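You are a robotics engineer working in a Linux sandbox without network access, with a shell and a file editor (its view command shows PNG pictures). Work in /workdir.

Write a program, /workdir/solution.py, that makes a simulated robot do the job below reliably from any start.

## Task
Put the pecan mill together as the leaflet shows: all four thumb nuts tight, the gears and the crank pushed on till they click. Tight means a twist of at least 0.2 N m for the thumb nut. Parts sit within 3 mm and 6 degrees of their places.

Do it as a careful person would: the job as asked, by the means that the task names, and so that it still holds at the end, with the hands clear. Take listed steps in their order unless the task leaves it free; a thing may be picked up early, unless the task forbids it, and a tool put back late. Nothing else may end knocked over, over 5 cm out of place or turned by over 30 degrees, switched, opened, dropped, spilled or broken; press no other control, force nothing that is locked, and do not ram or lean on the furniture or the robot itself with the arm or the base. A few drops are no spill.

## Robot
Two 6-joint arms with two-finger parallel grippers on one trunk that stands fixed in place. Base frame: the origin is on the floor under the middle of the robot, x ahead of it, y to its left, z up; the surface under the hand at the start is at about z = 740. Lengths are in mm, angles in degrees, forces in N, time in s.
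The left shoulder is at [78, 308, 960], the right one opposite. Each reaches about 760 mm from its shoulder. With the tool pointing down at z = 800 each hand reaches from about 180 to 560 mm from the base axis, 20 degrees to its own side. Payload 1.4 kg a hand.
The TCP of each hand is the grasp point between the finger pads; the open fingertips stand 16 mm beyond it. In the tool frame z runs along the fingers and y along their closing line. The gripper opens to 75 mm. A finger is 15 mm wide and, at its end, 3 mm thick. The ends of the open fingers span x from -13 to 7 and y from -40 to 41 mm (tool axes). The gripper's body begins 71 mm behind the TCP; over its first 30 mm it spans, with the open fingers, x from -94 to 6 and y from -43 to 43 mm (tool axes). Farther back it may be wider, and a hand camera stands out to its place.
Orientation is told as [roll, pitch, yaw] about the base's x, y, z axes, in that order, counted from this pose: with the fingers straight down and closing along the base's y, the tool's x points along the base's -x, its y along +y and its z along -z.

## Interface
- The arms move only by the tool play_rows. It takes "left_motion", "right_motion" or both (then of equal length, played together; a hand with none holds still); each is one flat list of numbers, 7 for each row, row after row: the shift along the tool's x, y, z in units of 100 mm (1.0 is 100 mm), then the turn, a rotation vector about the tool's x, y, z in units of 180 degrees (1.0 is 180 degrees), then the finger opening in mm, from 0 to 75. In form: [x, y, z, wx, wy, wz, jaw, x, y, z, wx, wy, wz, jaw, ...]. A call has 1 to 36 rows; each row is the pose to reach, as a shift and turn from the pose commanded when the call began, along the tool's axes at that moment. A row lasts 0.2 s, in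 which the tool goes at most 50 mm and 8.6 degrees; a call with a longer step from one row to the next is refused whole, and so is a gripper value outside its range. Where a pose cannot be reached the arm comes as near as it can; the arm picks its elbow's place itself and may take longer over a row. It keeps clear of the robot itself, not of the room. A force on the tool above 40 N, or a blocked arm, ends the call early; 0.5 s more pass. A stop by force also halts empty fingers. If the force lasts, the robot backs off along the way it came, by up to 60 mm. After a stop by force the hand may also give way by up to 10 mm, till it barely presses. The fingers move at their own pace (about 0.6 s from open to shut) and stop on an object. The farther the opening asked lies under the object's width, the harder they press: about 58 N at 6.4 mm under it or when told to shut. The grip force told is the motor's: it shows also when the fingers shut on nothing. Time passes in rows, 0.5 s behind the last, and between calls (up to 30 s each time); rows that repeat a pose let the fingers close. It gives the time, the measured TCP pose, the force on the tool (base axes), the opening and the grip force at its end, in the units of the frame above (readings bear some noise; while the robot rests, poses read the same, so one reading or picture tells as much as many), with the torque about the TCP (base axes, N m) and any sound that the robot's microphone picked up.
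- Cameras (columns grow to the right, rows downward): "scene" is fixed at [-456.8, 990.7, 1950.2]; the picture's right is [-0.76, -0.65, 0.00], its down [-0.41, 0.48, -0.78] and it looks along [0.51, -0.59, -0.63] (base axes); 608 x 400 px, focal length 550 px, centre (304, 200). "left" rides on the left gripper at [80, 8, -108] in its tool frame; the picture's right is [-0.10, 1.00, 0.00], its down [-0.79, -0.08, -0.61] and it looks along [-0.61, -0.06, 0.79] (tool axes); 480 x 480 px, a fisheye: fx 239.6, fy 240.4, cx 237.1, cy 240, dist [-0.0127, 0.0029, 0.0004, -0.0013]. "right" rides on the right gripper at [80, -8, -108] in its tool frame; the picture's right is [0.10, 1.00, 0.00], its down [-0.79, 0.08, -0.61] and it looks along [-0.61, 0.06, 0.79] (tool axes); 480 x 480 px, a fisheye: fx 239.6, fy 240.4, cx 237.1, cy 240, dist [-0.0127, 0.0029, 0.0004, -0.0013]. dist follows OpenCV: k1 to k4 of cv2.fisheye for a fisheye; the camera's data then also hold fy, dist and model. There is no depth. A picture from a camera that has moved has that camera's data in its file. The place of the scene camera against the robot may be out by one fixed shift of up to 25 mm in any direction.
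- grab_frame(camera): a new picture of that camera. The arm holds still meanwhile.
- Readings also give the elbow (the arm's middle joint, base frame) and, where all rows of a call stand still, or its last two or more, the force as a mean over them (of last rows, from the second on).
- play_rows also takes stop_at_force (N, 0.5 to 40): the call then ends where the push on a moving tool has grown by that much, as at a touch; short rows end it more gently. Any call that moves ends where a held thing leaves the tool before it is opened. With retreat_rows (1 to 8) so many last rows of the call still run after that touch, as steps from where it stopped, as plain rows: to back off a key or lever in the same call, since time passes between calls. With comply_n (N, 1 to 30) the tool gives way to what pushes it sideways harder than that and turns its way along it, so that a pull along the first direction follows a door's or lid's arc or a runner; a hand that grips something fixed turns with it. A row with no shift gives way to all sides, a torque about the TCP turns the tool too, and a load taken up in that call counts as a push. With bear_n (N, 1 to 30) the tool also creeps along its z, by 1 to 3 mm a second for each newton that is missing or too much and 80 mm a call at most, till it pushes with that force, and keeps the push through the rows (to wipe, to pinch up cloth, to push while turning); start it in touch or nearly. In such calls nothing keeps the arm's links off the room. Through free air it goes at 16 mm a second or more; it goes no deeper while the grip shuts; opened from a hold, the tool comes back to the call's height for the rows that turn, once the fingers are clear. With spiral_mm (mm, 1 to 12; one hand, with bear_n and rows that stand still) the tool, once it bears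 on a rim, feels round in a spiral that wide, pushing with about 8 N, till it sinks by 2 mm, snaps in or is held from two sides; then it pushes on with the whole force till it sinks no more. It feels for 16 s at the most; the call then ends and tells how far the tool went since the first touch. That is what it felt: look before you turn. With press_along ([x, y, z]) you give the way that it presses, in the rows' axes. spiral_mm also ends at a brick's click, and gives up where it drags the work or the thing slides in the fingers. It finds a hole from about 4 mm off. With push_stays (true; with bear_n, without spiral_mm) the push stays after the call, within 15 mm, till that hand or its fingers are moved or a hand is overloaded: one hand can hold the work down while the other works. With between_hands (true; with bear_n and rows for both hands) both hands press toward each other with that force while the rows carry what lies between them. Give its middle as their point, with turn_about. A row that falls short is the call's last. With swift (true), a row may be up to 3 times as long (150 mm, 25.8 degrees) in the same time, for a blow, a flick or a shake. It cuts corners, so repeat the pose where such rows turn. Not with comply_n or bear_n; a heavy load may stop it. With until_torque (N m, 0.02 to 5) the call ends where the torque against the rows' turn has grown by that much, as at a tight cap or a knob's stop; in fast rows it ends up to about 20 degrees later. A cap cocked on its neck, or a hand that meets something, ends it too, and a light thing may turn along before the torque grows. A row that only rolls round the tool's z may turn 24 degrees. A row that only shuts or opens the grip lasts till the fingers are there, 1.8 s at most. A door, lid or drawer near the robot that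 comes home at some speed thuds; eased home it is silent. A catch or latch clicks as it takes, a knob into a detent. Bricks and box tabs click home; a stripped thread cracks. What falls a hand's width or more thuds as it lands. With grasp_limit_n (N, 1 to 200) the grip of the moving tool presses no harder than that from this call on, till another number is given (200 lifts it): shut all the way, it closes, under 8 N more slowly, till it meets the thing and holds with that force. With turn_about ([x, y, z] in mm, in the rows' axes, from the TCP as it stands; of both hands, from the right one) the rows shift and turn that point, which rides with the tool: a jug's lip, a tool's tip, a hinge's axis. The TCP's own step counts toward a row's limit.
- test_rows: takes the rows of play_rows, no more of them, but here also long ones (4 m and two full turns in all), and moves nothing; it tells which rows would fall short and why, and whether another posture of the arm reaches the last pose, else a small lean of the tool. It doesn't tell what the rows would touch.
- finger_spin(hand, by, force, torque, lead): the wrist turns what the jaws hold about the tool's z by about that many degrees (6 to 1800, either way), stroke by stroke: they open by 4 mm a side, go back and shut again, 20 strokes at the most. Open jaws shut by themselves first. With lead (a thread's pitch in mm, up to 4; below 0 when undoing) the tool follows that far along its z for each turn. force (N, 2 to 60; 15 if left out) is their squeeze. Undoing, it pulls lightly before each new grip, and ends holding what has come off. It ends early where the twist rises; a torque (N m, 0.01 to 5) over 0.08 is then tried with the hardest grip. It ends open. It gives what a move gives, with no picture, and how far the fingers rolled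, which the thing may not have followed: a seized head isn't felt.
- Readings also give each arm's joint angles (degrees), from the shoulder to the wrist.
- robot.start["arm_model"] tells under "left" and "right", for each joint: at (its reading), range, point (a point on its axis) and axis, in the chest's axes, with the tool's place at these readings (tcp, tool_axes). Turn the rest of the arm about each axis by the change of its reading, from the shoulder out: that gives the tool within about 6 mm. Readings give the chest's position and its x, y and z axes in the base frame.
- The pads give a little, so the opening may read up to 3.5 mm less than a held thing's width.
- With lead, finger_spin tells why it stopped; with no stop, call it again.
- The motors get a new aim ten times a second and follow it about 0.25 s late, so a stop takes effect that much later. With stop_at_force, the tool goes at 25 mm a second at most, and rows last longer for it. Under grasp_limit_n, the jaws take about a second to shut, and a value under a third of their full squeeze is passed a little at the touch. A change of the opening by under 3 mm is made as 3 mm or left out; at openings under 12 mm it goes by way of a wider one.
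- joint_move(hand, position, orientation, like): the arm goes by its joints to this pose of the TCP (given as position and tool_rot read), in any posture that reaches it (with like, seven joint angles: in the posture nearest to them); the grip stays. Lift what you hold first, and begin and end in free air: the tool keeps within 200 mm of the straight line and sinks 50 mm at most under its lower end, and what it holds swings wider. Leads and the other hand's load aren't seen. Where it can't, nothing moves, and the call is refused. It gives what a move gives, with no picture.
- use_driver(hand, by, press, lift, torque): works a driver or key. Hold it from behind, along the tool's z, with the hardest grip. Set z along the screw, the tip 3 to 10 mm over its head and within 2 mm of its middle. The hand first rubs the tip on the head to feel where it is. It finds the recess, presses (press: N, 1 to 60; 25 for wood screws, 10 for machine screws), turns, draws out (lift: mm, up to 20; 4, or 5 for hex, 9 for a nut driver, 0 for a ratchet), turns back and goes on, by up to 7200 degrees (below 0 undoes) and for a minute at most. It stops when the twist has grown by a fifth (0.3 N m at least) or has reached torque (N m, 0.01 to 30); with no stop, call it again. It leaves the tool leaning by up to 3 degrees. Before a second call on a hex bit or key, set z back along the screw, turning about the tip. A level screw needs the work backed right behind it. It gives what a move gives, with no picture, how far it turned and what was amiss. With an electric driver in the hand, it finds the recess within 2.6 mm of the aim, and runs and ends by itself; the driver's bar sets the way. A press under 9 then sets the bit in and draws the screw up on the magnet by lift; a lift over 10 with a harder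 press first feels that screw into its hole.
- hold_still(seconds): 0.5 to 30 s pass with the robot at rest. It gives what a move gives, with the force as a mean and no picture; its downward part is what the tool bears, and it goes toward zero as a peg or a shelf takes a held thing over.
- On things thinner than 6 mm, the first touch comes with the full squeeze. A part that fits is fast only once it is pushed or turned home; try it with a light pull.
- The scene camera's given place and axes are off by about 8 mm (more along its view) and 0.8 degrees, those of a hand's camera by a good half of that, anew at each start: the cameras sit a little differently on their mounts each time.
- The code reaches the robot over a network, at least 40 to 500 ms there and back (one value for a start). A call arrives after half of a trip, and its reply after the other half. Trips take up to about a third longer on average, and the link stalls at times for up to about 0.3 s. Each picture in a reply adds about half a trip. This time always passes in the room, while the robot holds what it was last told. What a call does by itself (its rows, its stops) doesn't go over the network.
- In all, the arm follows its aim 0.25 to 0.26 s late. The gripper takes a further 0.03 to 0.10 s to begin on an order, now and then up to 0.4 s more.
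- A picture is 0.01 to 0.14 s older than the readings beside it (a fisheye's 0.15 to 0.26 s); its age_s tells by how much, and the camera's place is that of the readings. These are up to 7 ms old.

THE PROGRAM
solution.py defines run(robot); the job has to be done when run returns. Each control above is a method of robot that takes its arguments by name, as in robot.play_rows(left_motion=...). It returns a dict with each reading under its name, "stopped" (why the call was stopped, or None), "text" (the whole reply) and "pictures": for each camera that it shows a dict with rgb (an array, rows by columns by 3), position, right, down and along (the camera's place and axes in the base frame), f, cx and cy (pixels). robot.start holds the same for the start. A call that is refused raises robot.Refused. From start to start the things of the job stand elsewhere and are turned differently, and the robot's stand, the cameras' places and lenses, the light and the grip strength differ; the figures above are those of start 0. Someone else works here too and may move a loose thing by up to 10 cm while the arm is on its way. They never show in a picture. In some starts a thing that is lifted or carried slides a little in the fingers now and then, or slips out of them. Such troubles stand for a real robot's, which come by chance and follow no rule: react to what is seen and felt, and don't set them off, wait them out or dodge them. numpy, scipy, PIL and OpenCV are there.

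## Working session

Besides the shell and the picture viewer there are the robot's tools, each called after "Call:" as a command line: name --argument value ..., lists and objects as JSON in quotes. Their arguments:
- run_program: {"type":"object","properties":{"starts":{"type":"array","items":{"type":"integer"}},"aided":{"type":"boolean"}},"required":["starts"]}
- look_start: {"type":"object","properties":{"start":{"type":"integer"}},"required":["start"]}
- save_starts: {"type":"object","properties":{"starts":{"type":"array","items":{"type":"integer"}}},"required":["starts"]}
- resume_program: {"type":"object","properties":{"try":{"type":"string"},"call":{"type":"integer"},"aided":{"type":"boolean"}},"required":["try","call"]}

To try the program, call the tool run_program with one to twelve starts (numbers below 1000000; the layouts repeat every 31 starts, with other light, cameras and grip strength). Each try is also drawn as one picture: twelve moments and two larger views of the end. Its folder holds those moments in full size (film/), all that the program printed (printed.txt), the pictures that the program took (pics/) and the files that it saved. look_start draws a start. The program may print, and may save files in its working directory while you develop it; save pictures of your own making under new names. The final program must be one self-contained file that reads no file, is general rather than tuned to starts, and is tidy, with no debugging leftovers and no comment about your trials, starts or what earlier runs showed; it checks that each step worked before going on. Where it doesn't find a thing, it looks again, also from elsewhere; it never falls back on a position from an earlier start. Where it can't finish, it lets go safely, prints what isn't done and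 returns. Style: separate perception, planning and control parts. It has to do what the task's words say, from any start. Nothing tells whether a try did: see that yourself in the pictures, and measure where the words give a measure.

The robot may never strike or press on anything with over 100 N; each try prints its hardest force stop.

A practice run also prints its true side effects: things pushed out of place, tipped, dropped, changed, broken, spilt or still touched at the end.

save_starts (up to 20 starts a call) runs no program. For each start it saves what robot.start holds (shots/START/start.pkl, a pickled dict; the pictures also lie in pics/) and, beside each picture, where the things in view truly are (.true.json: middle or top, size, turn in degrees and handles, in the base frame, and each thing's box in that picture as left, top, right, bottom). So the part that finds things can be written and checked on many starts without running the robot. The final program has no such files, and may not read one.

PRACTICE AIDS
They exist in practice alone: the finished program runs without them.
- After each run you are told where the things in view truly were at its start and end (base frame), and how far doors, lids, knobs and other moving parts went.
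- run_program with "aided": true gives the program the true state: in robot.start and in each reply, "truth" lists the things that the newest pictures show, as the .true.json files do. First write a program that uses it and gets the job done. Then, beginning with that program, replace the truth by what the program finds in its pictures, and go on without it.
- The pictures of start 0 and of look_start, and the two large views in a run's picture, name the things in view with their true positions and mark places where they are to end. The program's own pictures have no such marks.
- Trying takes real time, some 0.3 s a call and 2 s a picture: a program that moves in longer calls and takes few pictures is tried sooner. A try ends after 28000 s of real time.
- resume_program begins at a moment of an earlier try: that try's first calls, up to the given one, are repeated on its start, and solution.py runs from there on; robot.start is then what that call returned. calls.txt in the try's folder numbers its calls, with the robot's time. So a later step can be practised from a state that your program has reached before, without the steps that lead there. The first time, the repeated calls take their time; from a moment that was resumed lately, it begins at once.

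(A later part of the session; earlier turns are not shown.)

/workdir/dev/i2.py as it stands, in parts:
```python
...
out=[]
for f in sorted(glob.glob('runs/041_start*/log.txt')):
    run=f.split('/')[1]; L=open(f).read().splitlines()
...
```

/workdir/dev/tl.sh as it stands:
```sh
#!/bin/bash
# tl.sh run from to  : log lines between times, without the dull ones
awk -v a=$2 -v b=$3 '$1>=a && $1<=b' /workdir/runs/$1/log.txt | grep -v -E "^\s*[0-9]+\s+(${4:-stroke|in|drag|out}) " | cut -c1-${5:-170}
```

View /workdir/v/a.jpg

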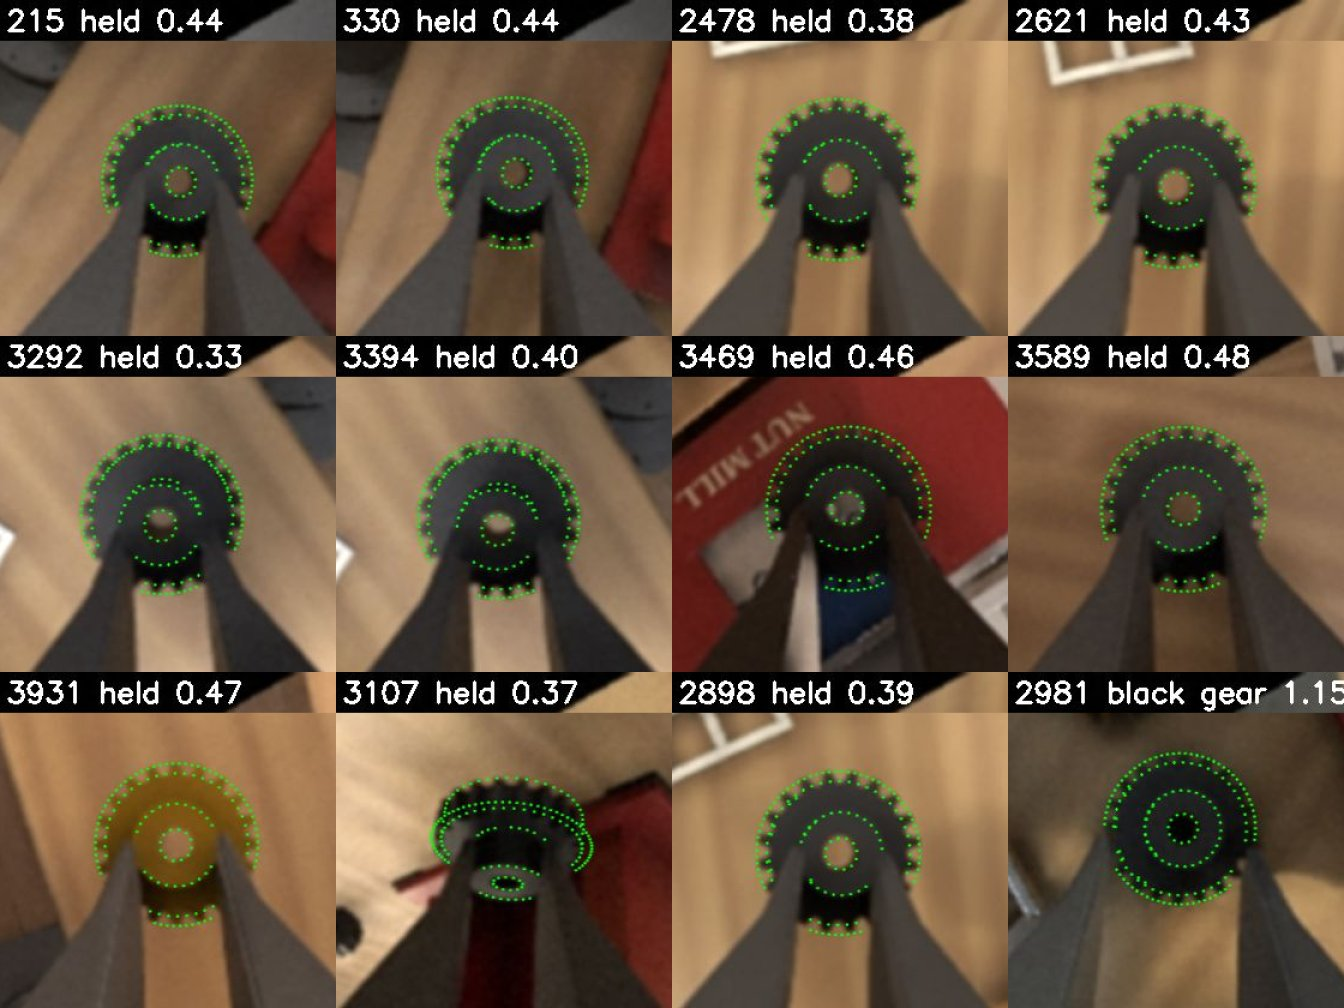

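```bash
cd /workdir; grep -B5 -A3 -E "TROUBLE the \w+ arm is too short" runs/041_start13[12467]/log.txt | sed 's/runs\/041_start//; s/\/log.txt.//' | grep -E "insert|screw|mill|aside|lay|put back|over" | grep -v TROUBLE | cut -c1-110; dev/tl.sh 041_start132 1830 2110 "drag" 170 | grep -v -E "^ *[0-9]+ +stroke [0-4]"; cat src/54_millplan.py
```

```text
131 1567 insert white bearing left z [0.0 -0.5 -0.9]
131 1576   mill left 0.68 [2.5 -0.5 1.0 0.2 -0.5 -0.3]
131 1582   aside 0.48 0.74 1.25 [-0.3 0.1 -1.7 2.0 0.2 -0.8]
131 1589 lay white bearing [352.0 48.0 740.0]
131 1614 insert white bearing left z [0.0 -0.5 -0.9]
131 1619   mill left 0.71 [0.4 -0.8 0.5 -0.4 -0.4 0.1]
131 1625   aside 0.47 0.75 1.27 [-0.2 0.1 -1.9 1.7 0.7 -0.3]
131 1632 insert white bearing left z [-0.0 -0.5 -0.9]
131 1635   mill left 0.7 [0.7 0.1 1.2 -0.2 -0.6 0.2]
131 1788   mill right 0.58 [-2.5 -0.7 0.1 -0.4 0.1 0.5]
131 1793   aside 0.58 0.75 1.01 [-3.5 -0.1 1.4 -0.1 5.0 0.9]
131 1806   mill right 0.57 [-1.7 3.5 1.8 -0.3 0.2 0.1]
131 1806 insert black roller right z [-0.0 0.7 -0.7]
131 1809   mill right 0.56 [0.3 1.7 0.9 -0.4 0.2 0.1]
132 2028 screw right 10 tilt 40
132 2032   mill right 0.53 [-5.4 2.1 0.0 -0.0 0.6 0.2]
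132 2035   mill right 0.52 [-4.3 1.8 0.5 -0.2 0.3 0.4]
132 2046 screw right 10 tilt 40
132 2048   mill right 0.5 [-5.0 1.5 -0.3 -0.2 0.5 0.6]
132 2057   mill right 0.54 [-5.1 2.6 0.7 0.0 0.7 0.2]
134  747 insert silver roller right z [0.5 0.4 -0.7]
134  750   mill right 0.56 [-2.2 -1.9 -0.1 -0.1 0.2 -0.2]
134  755   aside 0.48 0.72 1.22 [-7.3 0.7 6.8 -3.5 9.2 -2.2]
134  760 put back silver roller
136  707 insert white bearing left z [-0.0 -0.5 -0.9]
136  716   mill left 0.66 [1.4 -1.0 -2.2 -1.1 -0.6 -0.1]
136  723   aside 0.47 0.77 1.1 [-0.0 0.2 -3.6 2.1 -0.5 -0.4]
136  730 lay white bearing [436.0 360.0 740.0]
137  628 insert white bearing left z [0.0 -0.5 -0.9]
137  638   mill left 0.58 [5.8 5.3 0.6 0.0 -0.2 -0.2]
137  646   aside 0.38 0.71 1.12 [-1.4 0.1 -1.5 2.2 1.3 -0.4]
137  653 lay white bearing [448.0 276.0 740.0]
137  684 insert white bearing left z [0.0 -0.5 -0.9]
137  693   mill left 0.63 [0.2 0.3 0.9 0.1 -0.1 -0.2]
137  700   aside 0.38 0.7 1.16 [-2.4 0.0 1.3 1.3 -0.8 -0.4]
137  707 lay white bearing [364.0 72.0 740.0]
137 1042 insert black roller right z [-0.0 0.8 -0.6]
137 1046   mill right 0.59 [-4.1 -4.6 -0.7 -0.3 0.4 0.7]
137 1053   aside 0.56 0.69 1.08 [-3.9 -0.0 1.9 -0.9 5.0 0.6]
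137 1060 insert black roller right z [-0.0 0.8 -0.6]
137 1062   mill right 0.58 [0.3 0.7 0.7 -0.1 0.5 -0.1]
 1833   see thumb nut 1.06 [5.8 1.3 0.5 0.0 0.0 0.0]
 1835   see thumb nut 0.95 [0.3 -1.6 0.5 0.1 -0.1 -0.0]
 1841   touch 3.5 1.9 [-3.5 0.1] [0.8 -0.6 -0.2]
 1851   shut [-0.6 -0.1 -0.6 0.2 -0.1 0.5] w 24.8
 1853   held 0.71  [-0.7 -1.5 -0.1 2.6 -1.9 -0.3] w 24.8
 1853 insert thumb nut right z [0.6 0.6 -0.6]
 1860   held 0.79  [-0.5 -1.0 -1.1 0.3 -3.2 1.6] w 24.8
 1860   mill right 0.55 [-2.2 -0.9 -0.4 -0.7 -0.2 0.6]
 1862   held 0.79  [-0.5 -1.2 -1.2 0.0 -3.3 2.2] w 24.8
 1862   mill right 0.53 [-2.1 2.0 0.1 -0.3 0.5 0.3]
 1865   mouth [74.1 43.0 184.0] [TRUE [[74.7 46.2 185.0] -77 4 [915.0 935.0]]]
 1868   in 6.1 6.8 [0.4 -0.4 0.0]
 1870   in -1.2 6.6 [2.0 0.0 0.0]
 1875   probe 0 4.1 [-1.7 0.7 -2.5]
 1883   probe 3 6.2 [-4.1 -2.0 -0.4]
 1892   probe -3 5.9 [2.2 -1.2 -0.6]
 1900   probe 6 5.6 [-6.4 2.1 -1.0]
 1908   probe 0 5.5 [-1.6 -0.4 -1.1]
 1916   probe -6 5.7 [5.1 -0.0 -0.9]
 1918   out 10.9
 1920   out 14.3
 1921   held 0.78  [-0.4 -1.2 -1.2 0.3 -3.4 1.9] w 24.5
 1921   mill right 0.54 [-2.2 2.7 1.2 -0.1 0.6 0.2]
 1928   aside 0.44 0.69 1.02 [-0.4 0.0 -0.3 -0.4 -0.5 0.5]
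 1939   held 0.8  [0.6 -0.8 -0.1 1.1 0.3 -0.0] w 24.5
 1939   mill right 0.54 [-2.0 2.2 0.3 -0.3 0.4 0.2]
 1942   mouth [73.9 44.3 190.6] [TRUE [[77.9 49.0 192.0] -74 4 [923.0 942.0]]]
 1944   in 12.7 16.3 [-0.4 0.3 0.0]
 1945   in 8.3 11.6 [-0.7 -0.1 0.0]
 1947   in 3.6 7.0 [-1.1 0.4 0.0]
 1948   in -1.0 6.5 [0.6 0.1 0.0]
 1954   probe 0 6.5 [-1.7 -1.2 0.0]
 1962   probe 3 1.1 [-8.1 -2.2 -5.4]
 1964   in -3 1.2 [-3.6 -0.1 0.0]
 1972   captive [7.9 7.7] [4.0 1.2] 1.3
 1975   out 12.7
 1977   out 18.5
 1979   held 0.82  [0.6 -0.9 -0.2 1.6 0.1 -0.4] w 24.5
 1979   mill right 0.56 [-4.2 0.6 0.3 -0.2 0.5 0.5]
 1984   aside 0.48 0.76 0.75 [0.1 0.0 0.7 -0.1 0.4 0.1]
 1987   aside 0.48 0.76 1.03 [0.6 0.1 0.8 0.1 1.2 -0.2]
 1997   held 0.82  [-0.6 -0.2 -0.7 -0.4 -0.9 0.7] w 24.1
 1997   mill right 0.53 [-4.1 0.3 0.2 -0.3 0.4 0.5]
 2000   mouth [72.5 43.6 187.0] [TRUE [[72.7 46.3 188.0] -71 4 [918.0 938.0]]]
 2002   in 9.1 12.9 [0.8 0.2 0.0]
 2004   in 4.9 6.0 [0.6 1.4 0.0]
 2005   in -2.0 5.0 [0.8 0.7 0.0]
 2011   probe 0 -0.9 [-0.7 -0.1 -5.9]
 2013   in -3 -1.6 [-0.0 -0.0 -0.0]
 2020   captive [0.6 1.1] [3.2 1.8] -0.5
 2028   mill right 0.63 [-2.1 2.3 0.6 0.0 0.6 0.5]
 2028   confirm thumb nut 0.88 [0.1 0.4 -0.4 -0.3 -1.0 -0.0] [TRUE [[73.7 46.2 169.0] -70 0 [901.0 918.0]]]
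 2028 STEP 14 tightening the thumb nut calls 805 cpu 106
 2028 screw right 10 tilt 40
 2032   mill right 0.53 [-5.4 2.1 0.0 -0.0 0.6 0.2]
 2035   mill right 0.52 [-4.3 1.8 0.5 -0.2 0.3 0.4]
 2044 TROUBLE the right arm is too short @screw_down>run_down>make>follow>straining
 2046 screw right 10 tilt 40
 2048   mill right 0.5 [-5.0 1.5 -0.3 -0.2 0.5 0.6]
 2057   mill right 0.54 [-5.1 2.6 0.7 0.0 0.7 0.2]
 2077   mill right 0.52 [-3.4 3.6 2.2 -0.1 0.7 0.4]
 2077   confirm thumb nut 1.04 [-0.4 -0.4 -0.2 0.2 0.2 0.0] [TRUE [[73.7 46.2 169.0] -109 0 [901.0 918.0]]]
 2077 TROUBLE the thumb nut does not come tight @screw_down
 2080 screw right 10 tilt 40
 2082   mill right 0.51 [-5.5 1.7 0.1 -0.1 0.6 0.4]
 2085   mill right 0.55 [-5.4 1.8 0.3 -0.0 0.7 0.4]
 2105   mill right 0.49 [-2.8 2.9 1.1 -0.2 0.6 0.4]
 2105   confirm thumb nut 1.02 [-0.4 -0.4 -0.1 0.3 0.1 0.0] [TRUE [[73.7 46.2 169.0] -145 0 [901.0 918.0]]]
 2105 TROUBLE the thumb nut does not come tight @screw_down
 2109 screw right 10 tilt 40
 2110   mill right 0.51 [-4.9 0.9 0.3 -0.2 0.6 0.6]
# ---------------------------------------------------------------- planning: where the mill should stand

Shove = namedtuple("Shove", "way in_the_way kept_free")
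BASE = Shape([box((-100, 100), (-76, 64), (0, FLOOR))])
LANE = Shape([box((-45, 45), (-190, -76), (0, FLOOR))])  # where the catch box is brought in
HARD_SEATS = [*WHITE_SEATS, *ROLLER_SEATS, *PRESS_SEATS, BOX_PUSH, BOX_START, *BLUE_SEATS, *NUT_SEATS]


def first_seat(kind):
    return BOX_START if kind is BOX else next(seat for seat in LEAFLET if seat.kind is kind)


def within_reach(arms, mill, limit, done):
    """True if the hands get at all seats but those that are done, with some room to spare before the chest."""
    def obstacles(seat):
        return [(ROBOT, shift(x=10))] + before(seat, mill)[1:]

    done = [*done, BOX_START, BOX_PUSH] if BOX_SEAT in done else done
    return (all(seat_costs(arms, seat, mill, obstacles(seat))[:, seat.kind.handy | (seat.kind is CRANK)].min()
                - grip_costs(seat.kind)[seat.serving].min() < limit for seat in HARD_SEATS if seat not in done)
            and all(plan_sweep(arms, seat, mill, obstacles(seat)).arm for seat in NUT_SEATS if PRESS_SEATS[0] not in done))


def stranded(arms, bench, mill):
    """The loose parts that the mill, standing at a place, will keep the hands from when their turn comes."""
    return [part for part in bench.loose if gap(part.place, mill)[0] < 300
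            and not any_picks(arms, part, before(first_seat(part.kind), mill) + bench.cradles)]


def plan_aside(arms, bench, holds, mill, kept_free, least=1.0):
    """Where to lay a part that must not stay where it is, with the mill to stand at a place."""
    part = holds[0].part
    seat = first_seat(part.kind)
    onward = np.minimum(seat_costs(arms, seat, mill, before(seat, mill)), np.where(part.kind.handy, 6, np.inf))
    room = bench.room([part], kept_free)
    for clutter in (bench.clutter, []):
        obstacles = bench.obstacles(part) + before(seat, mill)[1:] + clutter
        put = plan_rest(arms, part.kind, holds, onward, room, (part.place[:2, 3] + (380, 0)) / 2, obstacles, least)
        if put.hold:
            return put
    return NO_PUT


def stretch(mills):
    """By how much the mill stands too far from the shoulders, or its front too near the chest, at a rough count."""
    seats = np.array([(mills @ seat.place)[:, :2, 3] for seat in WHITE_SEATS + ROLLER_SEATS])
    far = np.min([np.linalg.norm(seats - arm_base(side)[:2], axis=-1) for side in SIGNS], axis=0).max(axis=0)
    spans = np.array([[(mills @ seat.place)[:, :2, 3] - arm_base(side)[:2] for seat in NUT_SEATS] for side in SIGNS])
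    behind = np.sum(unit(spans) * mills[:, :2, 0], axis=-1) * np.sign(STUDS)[:, :1]
    nuts = (np.linalg.norm(spans, axis=-1) - np.interp(behind, (-0.5, 0, 0.5), (600, 545, 475))).min(axis=0).max(axis=0)
    front = (mills @ shift(y=-300))[:, 0, 3]
    return np.max([far - 525, nuts, 150 - front, 0.3 * (front - 640), 350 - mills[:, 0, 3]], axis=0)


def flat_ways(start, goal):
    """Ways over the bench between two places: shifting and turning at once, or one after the other."""
    step, angle = goal[:3, 3] - start[:3, 3], wrap(yaw_of(goal) - yaw_of(start))
    shares = np.linspace(0, 1, int(np.linalg.norm(step) / 20 + abs(angle) / 10) + 2)
    late, early = np.clip(2 * shares - 1, 0, 1), np.clip(2 * shares, 0, 1)
    for shifts, turns in ((shares, shares), (early, late), (late, early)):
        way = np.tile(start, (len(shares), 1, 1))
        way[:, :3, 3] += shifts[:, None] * step
        way[:, :3, :3] = Rotation.from_rotvec(np.radians(angle * turns)[:, None] * Z).as_matrix() @ start[:3, :3]
        yield way


def flat_distance(shape, places, points):
    """For each place of an oblong shape, the distance of points on the bench from it."""
    local = (points - places[:, None, :2, 3]) @ places[:, :2, :2]
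    return np.maximum(shape.corners[:, :2].min(0) - local, local - shape.corners[:, :2].max(0)).max(axis=-1)


def shoves(bench, goals, covered):
    """For each goal of the mill that nothing fixed bars, the cheapest way there with the parts that lie in it."""
    barred = np.any([footprint(cradle) for cradle in bench.cradles] + [covered], axis=0)
    brink = distance_transform_edt(~bench.top) > 24 / CELL
    rims = [cells & ~cv2.erode(np.uint8(cells), np.ones((3, 3))).astype(bool) for cells in (barred, brink)]
    groups = [CELLS[rim][::2] for rim in rims] + [apply(part.place, part.kind.balls[::8, :3])[:, :2] for part in bench.loose]
    points, owner = np.vstack(groups), np.repeat(np.arange(len(groups)), [len(group) for group in groups])
    near = np.linalg.norm(points - bench.mill[:2, 3], axis=1) < 480
    points, owner = points[near], owner[near]
    needed = np.minimum(12, flat_distance(BASE, bench.mill[None], points)[0] - 2)
    in_lane = ~np.isin(owner, [1] + [2 + k for k, part in enumerate(bench.loose) if part.kind is BOX])
    for index, goal in enumerate(goals):
        lane = set(owner[in_lane & (flat_distance(LANE, goal[None], points)[0] < np.where(owner, 6, -6))])
        options = []
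        for way in flat_ways(bench.mill, goal) if 0 not in lane else ():
            hit = lane | set(owner[flat_distance(BASE, way, points).min(axis=0) < needed])
            if not hit & ({0, 1} | {2 + k for k, part in enumerate(bench.loose) if part in bench.fixed}):
                options.append((index, way, [bench.loose[k - 2] for k in hit]))
        if options:
            yield min(options, key=lambda option: len(option[2]))


def shove_along(way, in_the_way):
    swept = [footprint((BASE, a), (BASE, b)) for a, b in zip(way, way[1:])] + [footprint((LANE, way[-1]))]
    return Shove(way, in_the_way, np.any(swept, axis=0))


def plan_shove(arms, bench, goal=None):
    """A way for the mill to where the hands reach all its seats, to an earlier goal if it can be; it may also stay."""
    if goal is not None:
        far, wide = gap(bench.mill, goal)
        there = far < 14 and wide < 6 and within_reach(arms, bench.mill, 3.5 if far > 6 or wide > 3 else 8, bench.seated)
        for covered in (bench.covered, bench.covered & False):
            for _, way, in_the_way in shoves(bench, np.array([bench.mill, goal][not there:]), covered):
                return shove_along(way, in_the_way)
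    goals = np.array([bench.mill] + [flat_pose(x, y, yaw, TABLE) for x in range(360, 580, 20) for y in range(-200, 220, 25)
                                     for yaw in range(-225, 50, 15)])
    far, wide = gap(bench.mill, goals)
    costs = (far + wide > 0) + far / 150 + wide / 60 + np.maximum(stretch(goals) + 20, 0) / 20
    costs += sum(5 * (np.add(*gap(place, goals) * np.array([[1], [2]])) < 60) for place in bench.shunned)
    order = np.argsort(np.where(stretch(goals) < 0, costs, np.inf))[:1100]
    for covered, limit in ((bench.covered, 2.4), (bench.covered, 5), (bench.covered & False, 5)):
        options = sorted(shoves(bench, goals[order], covered), key=lambda option: costs[order[option[0]]] + 0.8 * len(option[2]))
        for _, way, in_the_way in options[:20]:
            if within_reach(arms, way[-1], limit, bench.seated) and (
                    limit > 3 or not any(part.kind in ROLLERS for part in stranded(arms, bench, way[-1]))):
                return shove_along(way, in_the_way)
    return None


def plan_drag(arms, bench, way, clutter):
    """The arm and the grip that take the mill the farthest along a way, and how many of its places that covers."""
    best, obstacles = (np.inf, None, None, 0), [(ROBOT, np.eye(4))] + bench.things(*bench.seated)[1:] + clutter
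    tools = np.array([grip.tool for grip in MILL.grips])
    tipping = max(abs(unit((inv(a) @ b)[:3, 3])[1]) for a, b in zip(way, way[1:])) * (tools[:, 2, 3] - 112) / 8
    for arm in arms:
        costs = strain(arm, backed(way[0] @ tools, (0, 20, 50)), 30, bench.obstacles() + clutter) + grip_costs(MILL)
        for count in range(2, len(way) + 1):
            step = np.concatenate([(way[count - 2] @ tools)[:, None], backed(way[count - 1] @ tools, (0, 45))], axis=1)
            costs = np.maximum(costs, strain(arm, step, 30, obstacles, 4.0) + grip_costs(MILL))
            rating = (costs + tipping).min() - 10 * count / len(way)
            if rating < best[0]:
                best = rating, arm, MILL.grips[(costs + tipping).argmin()], count
    return best[1:]
```

```bash
cd /workdir; ls; wc -l src/*; cat mk.sh
```

```text
__pycache__
data
dev
loc.py
mk.sh
mont.py
pics
runs
shots
solution.py
src
src_038
src_040
src_041
start0
tab.py
tab2.py
v
    13 src/00_head.py
    88 src/10_geometry.py
   117 src/20_shapes.py
   107 src/25_parts.py
   230 src/30_vision.py
   194 src/40_arms.py
    71 src/42_bench.py
   206 src/43_finder.py
   100 src/44_sights.py
   184 src/45_kit.py
   101 src/48_bench.py
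   145 src/50_planning.py
   328 src/52_transfer.py
   136 src/54_millplan.py
   223 src/60_control.py
   180 src/62_shop.py
   269 src/64_handling.py
   427 src/66_fitting.py
    84 src/70_job.py
  3203 total
#!/bin/bash
# usage: mk.sh            -> final solution.py (debug lines stripped)
#        mk.sh w 'stmt'   -> dev build with dev/w.py and extra statements
cd /workdir
if [ $# = 0 ]; then (for f in src/*.py; do grep -v '  #D$' $f; echo; echo; done) | python3 -c "import sys;print(sys.stdin.read().rstrip())" > solution.py
else (for f in src/*.py; do cat $f; echo; echo; done; cat dev/$1.py; echo "$2") > solution.py; fi
python3 -m py_compile solution.py
```

```bash
cd /workdir; cat src/60_control.py
```

```text
# ---------------------------------------------------------------- control: one arm

STIFFNESS = np.array([80.0, 80.0, 80.0, 10.0, 10.0, 10.0])  # N m a radian
FRICTION = np.array([0.22, 0.7, 0.42, 0.45, 0.45, 0.45])  # degrees by which each joint trails its aim


class Trouble(Exception):
    """A step has not worked out."""


class Stopped(Trouble):
    """The robot has ended a move early."""


class NoWay(Trouble):
    """A hand cannot get to a pose."""


class OutOfReach(Trouble):
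    """The hands cannot work at a seat as the mill stands."""


class MillAstray(Trouble):
    """The mill does not show where it should."""


class PartAstray(Trouble):
    def __init__(self, part):
        super().__init__(f"the {part.kind.name} is not where it was")
        self.part = part


class Link:
    """The robot, with its newest readings and the sounds that it has heard."""

    def __init__(self, robot):
        self.robot, self.reply, self.heard = robot, robot.start, ""

    def play(self, **arguments):
        self.reply = self.robot.play_rows(**arguments)
        self.heard += "".join(line for line in self.reply["text"].splitlines() if "heard" in line)
        count_call(self.reply)  #D
        return self.reply["stopped"] or ("out of reach" in self.reply["text"] and "out of reach")

    @property
    def clicked(self):
        return "snap" in self.heard or "click" in self.heard

    def settle(self, hand):
        """Makes the pose that a hand is told to keep the one that it has."""
        with suppress(self.robot.Refused):
            self.reply = self.robot.joint_move(hand=hand, position=list(self.reply[f"{hand}_position"]),
                                               orientation=list(self.reply[f"{hand}_tool_rot"]))

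    def picture(self, camera):
        count_call(None)  #D
        return self.robot.grab_frame(camera=camera)["pictures"][camera]


class Hand:
    """One arm and its gripper. Poses are true ones; `aim` is what the soft joints were last told."""

    def __init__(self, link, name):
        self.link, self.name, self.side, self.jaw, self.hold = link, name, SIDES[name], OPEN, None
        self.aim, self.goal, self.trim, self.bumps = self.joints, self.joints, np.zeros(6), []
        self.arm = Arm(self.side, inv(self.read_pose) @ camera_pose(link.reply["pictures"][name]))

    def read(self, what):
        return np.array(self.link.reply[f"{self.name}_{what}"], float)

    @property
    def read_pose(self):
        rotation = Rotation.from_euler("xyz", self.read("tool_rot"), degrees=True).as_matrix()
        return pose(self.read("position"), rotation * (-1, 1, -1))

    @property
    def joints(self):
        told = np.delete(self.read("joint angles"), 2)
        return told + np.clip(np.nan_to_num(solve(self.side, self.read_pose) - told), -0.05, 0.05)

    @property
    def tool(self):
        return self.arm.tool(self.joints)

    @property
    def width(self):
        return float(self.read("grip_width"))

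    def twist(self, axis):
        """The torque that the hand bears about the z axis of a pose."""
        lever = (self.tool - axis)[:3, 3] / 1000
        return (self.read("wrist_torque") + np.cross(lever, self.read("force"))) @ axis[:3, 2]

    def rows(self, aims, jaws):
        here = inv(chain(self.side, self.aim)[1])
        steps = pose_step(here @ chain(self.side, np.array(aims))[1])
        return np.c_[steps / (100, 100, 100, 180, 180, 180), jaws].ravel().tolist()

    def fine_steps(self, aims, last, millimetres=48.0, degrees=8.4):
        """For each aim the steps through joint space, each short enough for a row, that lead to it."""
        steps = []
        for aim in aims:
            for count in range(1, 200):
                way = last + np.linspace(0, 1, count + 1)[:, None] * (aim - last)
                tools = chain(self.side, way)[1]
                far, wide = gap(tools[:-1], tools[1:])
                if far.max() < millimetres and wide.max() < degrees:
                    break
            steps.append(way[1:])
            last = aim
        return steps

    def play(self, aims, jaw=None):
        """Runs through joint aims, with one opening for all or for each."""
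        steps = self.fine_steps(np.clip(aims, LIMITS[:, 0], LIMITS[:, 1]), self.aim)
        jaws = np.broadcast_to(np.clip(self.jaw if jaw is None else jaw, 0, OPEN), len(steps))
        aims, jaws = np.vstack(steps), np.repeat(jaws, [len(s) for s in steps])
        for k in range(0, len(aims), 36):
            rows = slice(k, k + 36)
            stop = self.link.play(**{f"{self.name}_motion": self.rows(aims[rows], jaws[rows])})
            self.aim, self.jaw = aims[rows][-1], float(jaws[rows][-1])
            if stop:
                log("  STOP", self.name, "at", self.joints, "rows", aims[rows][0], aims[rows][-1], [l for l in self.link.reply["text"].splitlines() if "reach" in l or "stop" in l][:2])  #D
                if not self.link.reply["stopped"]:
                    self.link.settle(self.name)
                self.aim = self.goal = self.joints
                raise Stopped(f"the {self.name} arm stopped: {stop}")

    def straining(self, joints, force, torque=(0, 0, 0)):
        """The aim at which the arm bears its load at a joint position, and exerts a force and a torque."""
        if np.isnan(joints).any():
            raise Trouble(f"the {self.name} arm is too short")
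        weight, centre = self.hold.load if self.hold else (0.0, np.zeros(3))
        lever = chain(self.side, joints)[1][:3, :3] @ centre / 1000
        wrench = np.r_[force + weight * Z, torque + np.cross(lever, weight * Z)]
        return joints + self.trim + np.degrees(jacobian(self.side, joints).T @ wrench / STIFFNESS)

    def follow(self, way, force=(0, 0, 0), jaw=None):
        """Runs through joint positions, aiming beyond each by the joints' friction."""
        aims, at, lead = [], self.joints, np.zeros(6)
        for joints in way:
            moving = abs(joints - at) > 0.08
            at, lead = np.where(moving, joints, at), np.where(moving, np.sign(joints - at) * FRICTION, lead)
            aims.append(self.straining(joints, force) + lead)
        self.goal = np.array(way[-1])
        self.play(aims, jaw)

    def travel(self, waypoints, jaw=None, pace=35.0):
        """Goes through joint waypoints, so many mm a row, slowing down at each."""
        self.trim, way = np.zeros(6), [self.goal]
        for steps in self.fine_steps(waypoints, self.goal, pace, pace / 5.4):
            way += list(steps[:-1])
            way += [way[-1] + (steps[-1] - way[-1]) * share for share in (0.55, 0.8, 0.93, 1.0)]
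        self.follow(way[1:], jaw=jaw)

    def retrace(self, waypoints):
        """Takes note of where the arm has been stopped on a way, and goes back a little along it."""
        steps = np.vstack([joint_line(a, b) for a, b in zip(waypoints, waypoints[1:])])
        self.bumps.append(self.joints)
        self.travel([steps[max(np.linalg.norm(steps - self.joints, axis=1).argmin() - 8, 0)]], pace=14)

    def glide(self, *tools, pace=4.0, **options):
        """Moves the tool straight through poses, so many mm a row."""
        way = []
        for start, end in zip([self.arm.tool(self.goal), *tools], tools):
            far, wide = gap(start, end)
            way += [blend(start, end, s) for s in np.linspace(0, 1, int(max(far, 2 * wide) / pace) + 2)[1:]]
        self.follow(self.arm.joints(np.array(way + way[-1:])), **options)

    def arrive(self, tool, way_in, within=0.8):
        """Comes to a pose along a short way, again and again, trimming the aim by what it misses."""
        across = np.eye(3) - 0.75 * np.outer(unit(way_in), unit(way_in))
        for _ in range(4):
            self.glide(shift(*-way_in) @ tool, tool, pace=3)
            if np.linalg.norm(across @ (self.tool - tool)[:3, 3]) < within:
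                break
            self.trim = np.clip(self.trim + 0.8 * (self.goal - self.joints), -1, 1)

    def lean(self, tool, force, torque=(0, 0, 0)):
        """Builds up a push at a pose."""
        goal = self.arm.joints(tool)
        last, aim, self.goal = self.aim, self.straining(goal, force, torque), goal
        self.play([last + (aim - last) * min(1, k / 4) for k in range(1, 7)])

    def relax(self):
        """Stops pushing, where the hand is."""
        self.trim = np.zeros(6)
        with suppress(Stopped):
            self.lean(self.tool, np.zeros(3))

    def grip(self, jaw):
        self.play([self.aim] * 2, jaw)

    def withdraw(self, distance=50.0):
        """Draws back along the fingers, as far as the arm allows."""
        tools = backed(self.arm.tool(self.goal)[None], np.linspace(0, distance, 11))[0]
        free = (leeway(self.arm.joints(tools)) > 0) & (clearance(carried(tools, hand_balls(OPEN)), [(ROBOT, np.eye(4))], floor=0) > -3)
        with suppress(Stopped):
            self.glide(tools[max(np.cumprod(free).sum() - 1, 0)], pace=6)

    def release(self, jaw):
        """Lets go of something that stands firm, and draws back."""
        self.relax()
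        with suppress(Stopped):
            self.grip(jaw)
        self.withdraw()

    def look(self):
        return View(self.link.picture(self.name), self.arm, self.width)


class Hold:
    """A part in a hand: the grip as it was meant, as it was taken, and as the newest picture shows it."""

    def __init__(self, arm, part, grip, miss):
        self.arm, self.part, self.kind, self.meant = arm, part, part.kind, grip
        self.taken = grip.tool @ step_pose(miss * (1, 0, 1, 0, 1, 0))  # shutting fingers centre a part and square it
        self.grip, self.cost, self.matches, self.lost = grip._replace(tool=self.taken), 0.0, [], False
        self.doubt = 2.0 if part.kind in (WHITE, BLUE) else 1.0  # bearings show only their narrow sides

    @property
    def load(self):
        return self.kind.weight, apply(inv(self.grip.tool), self.kind.shape.centre)
```

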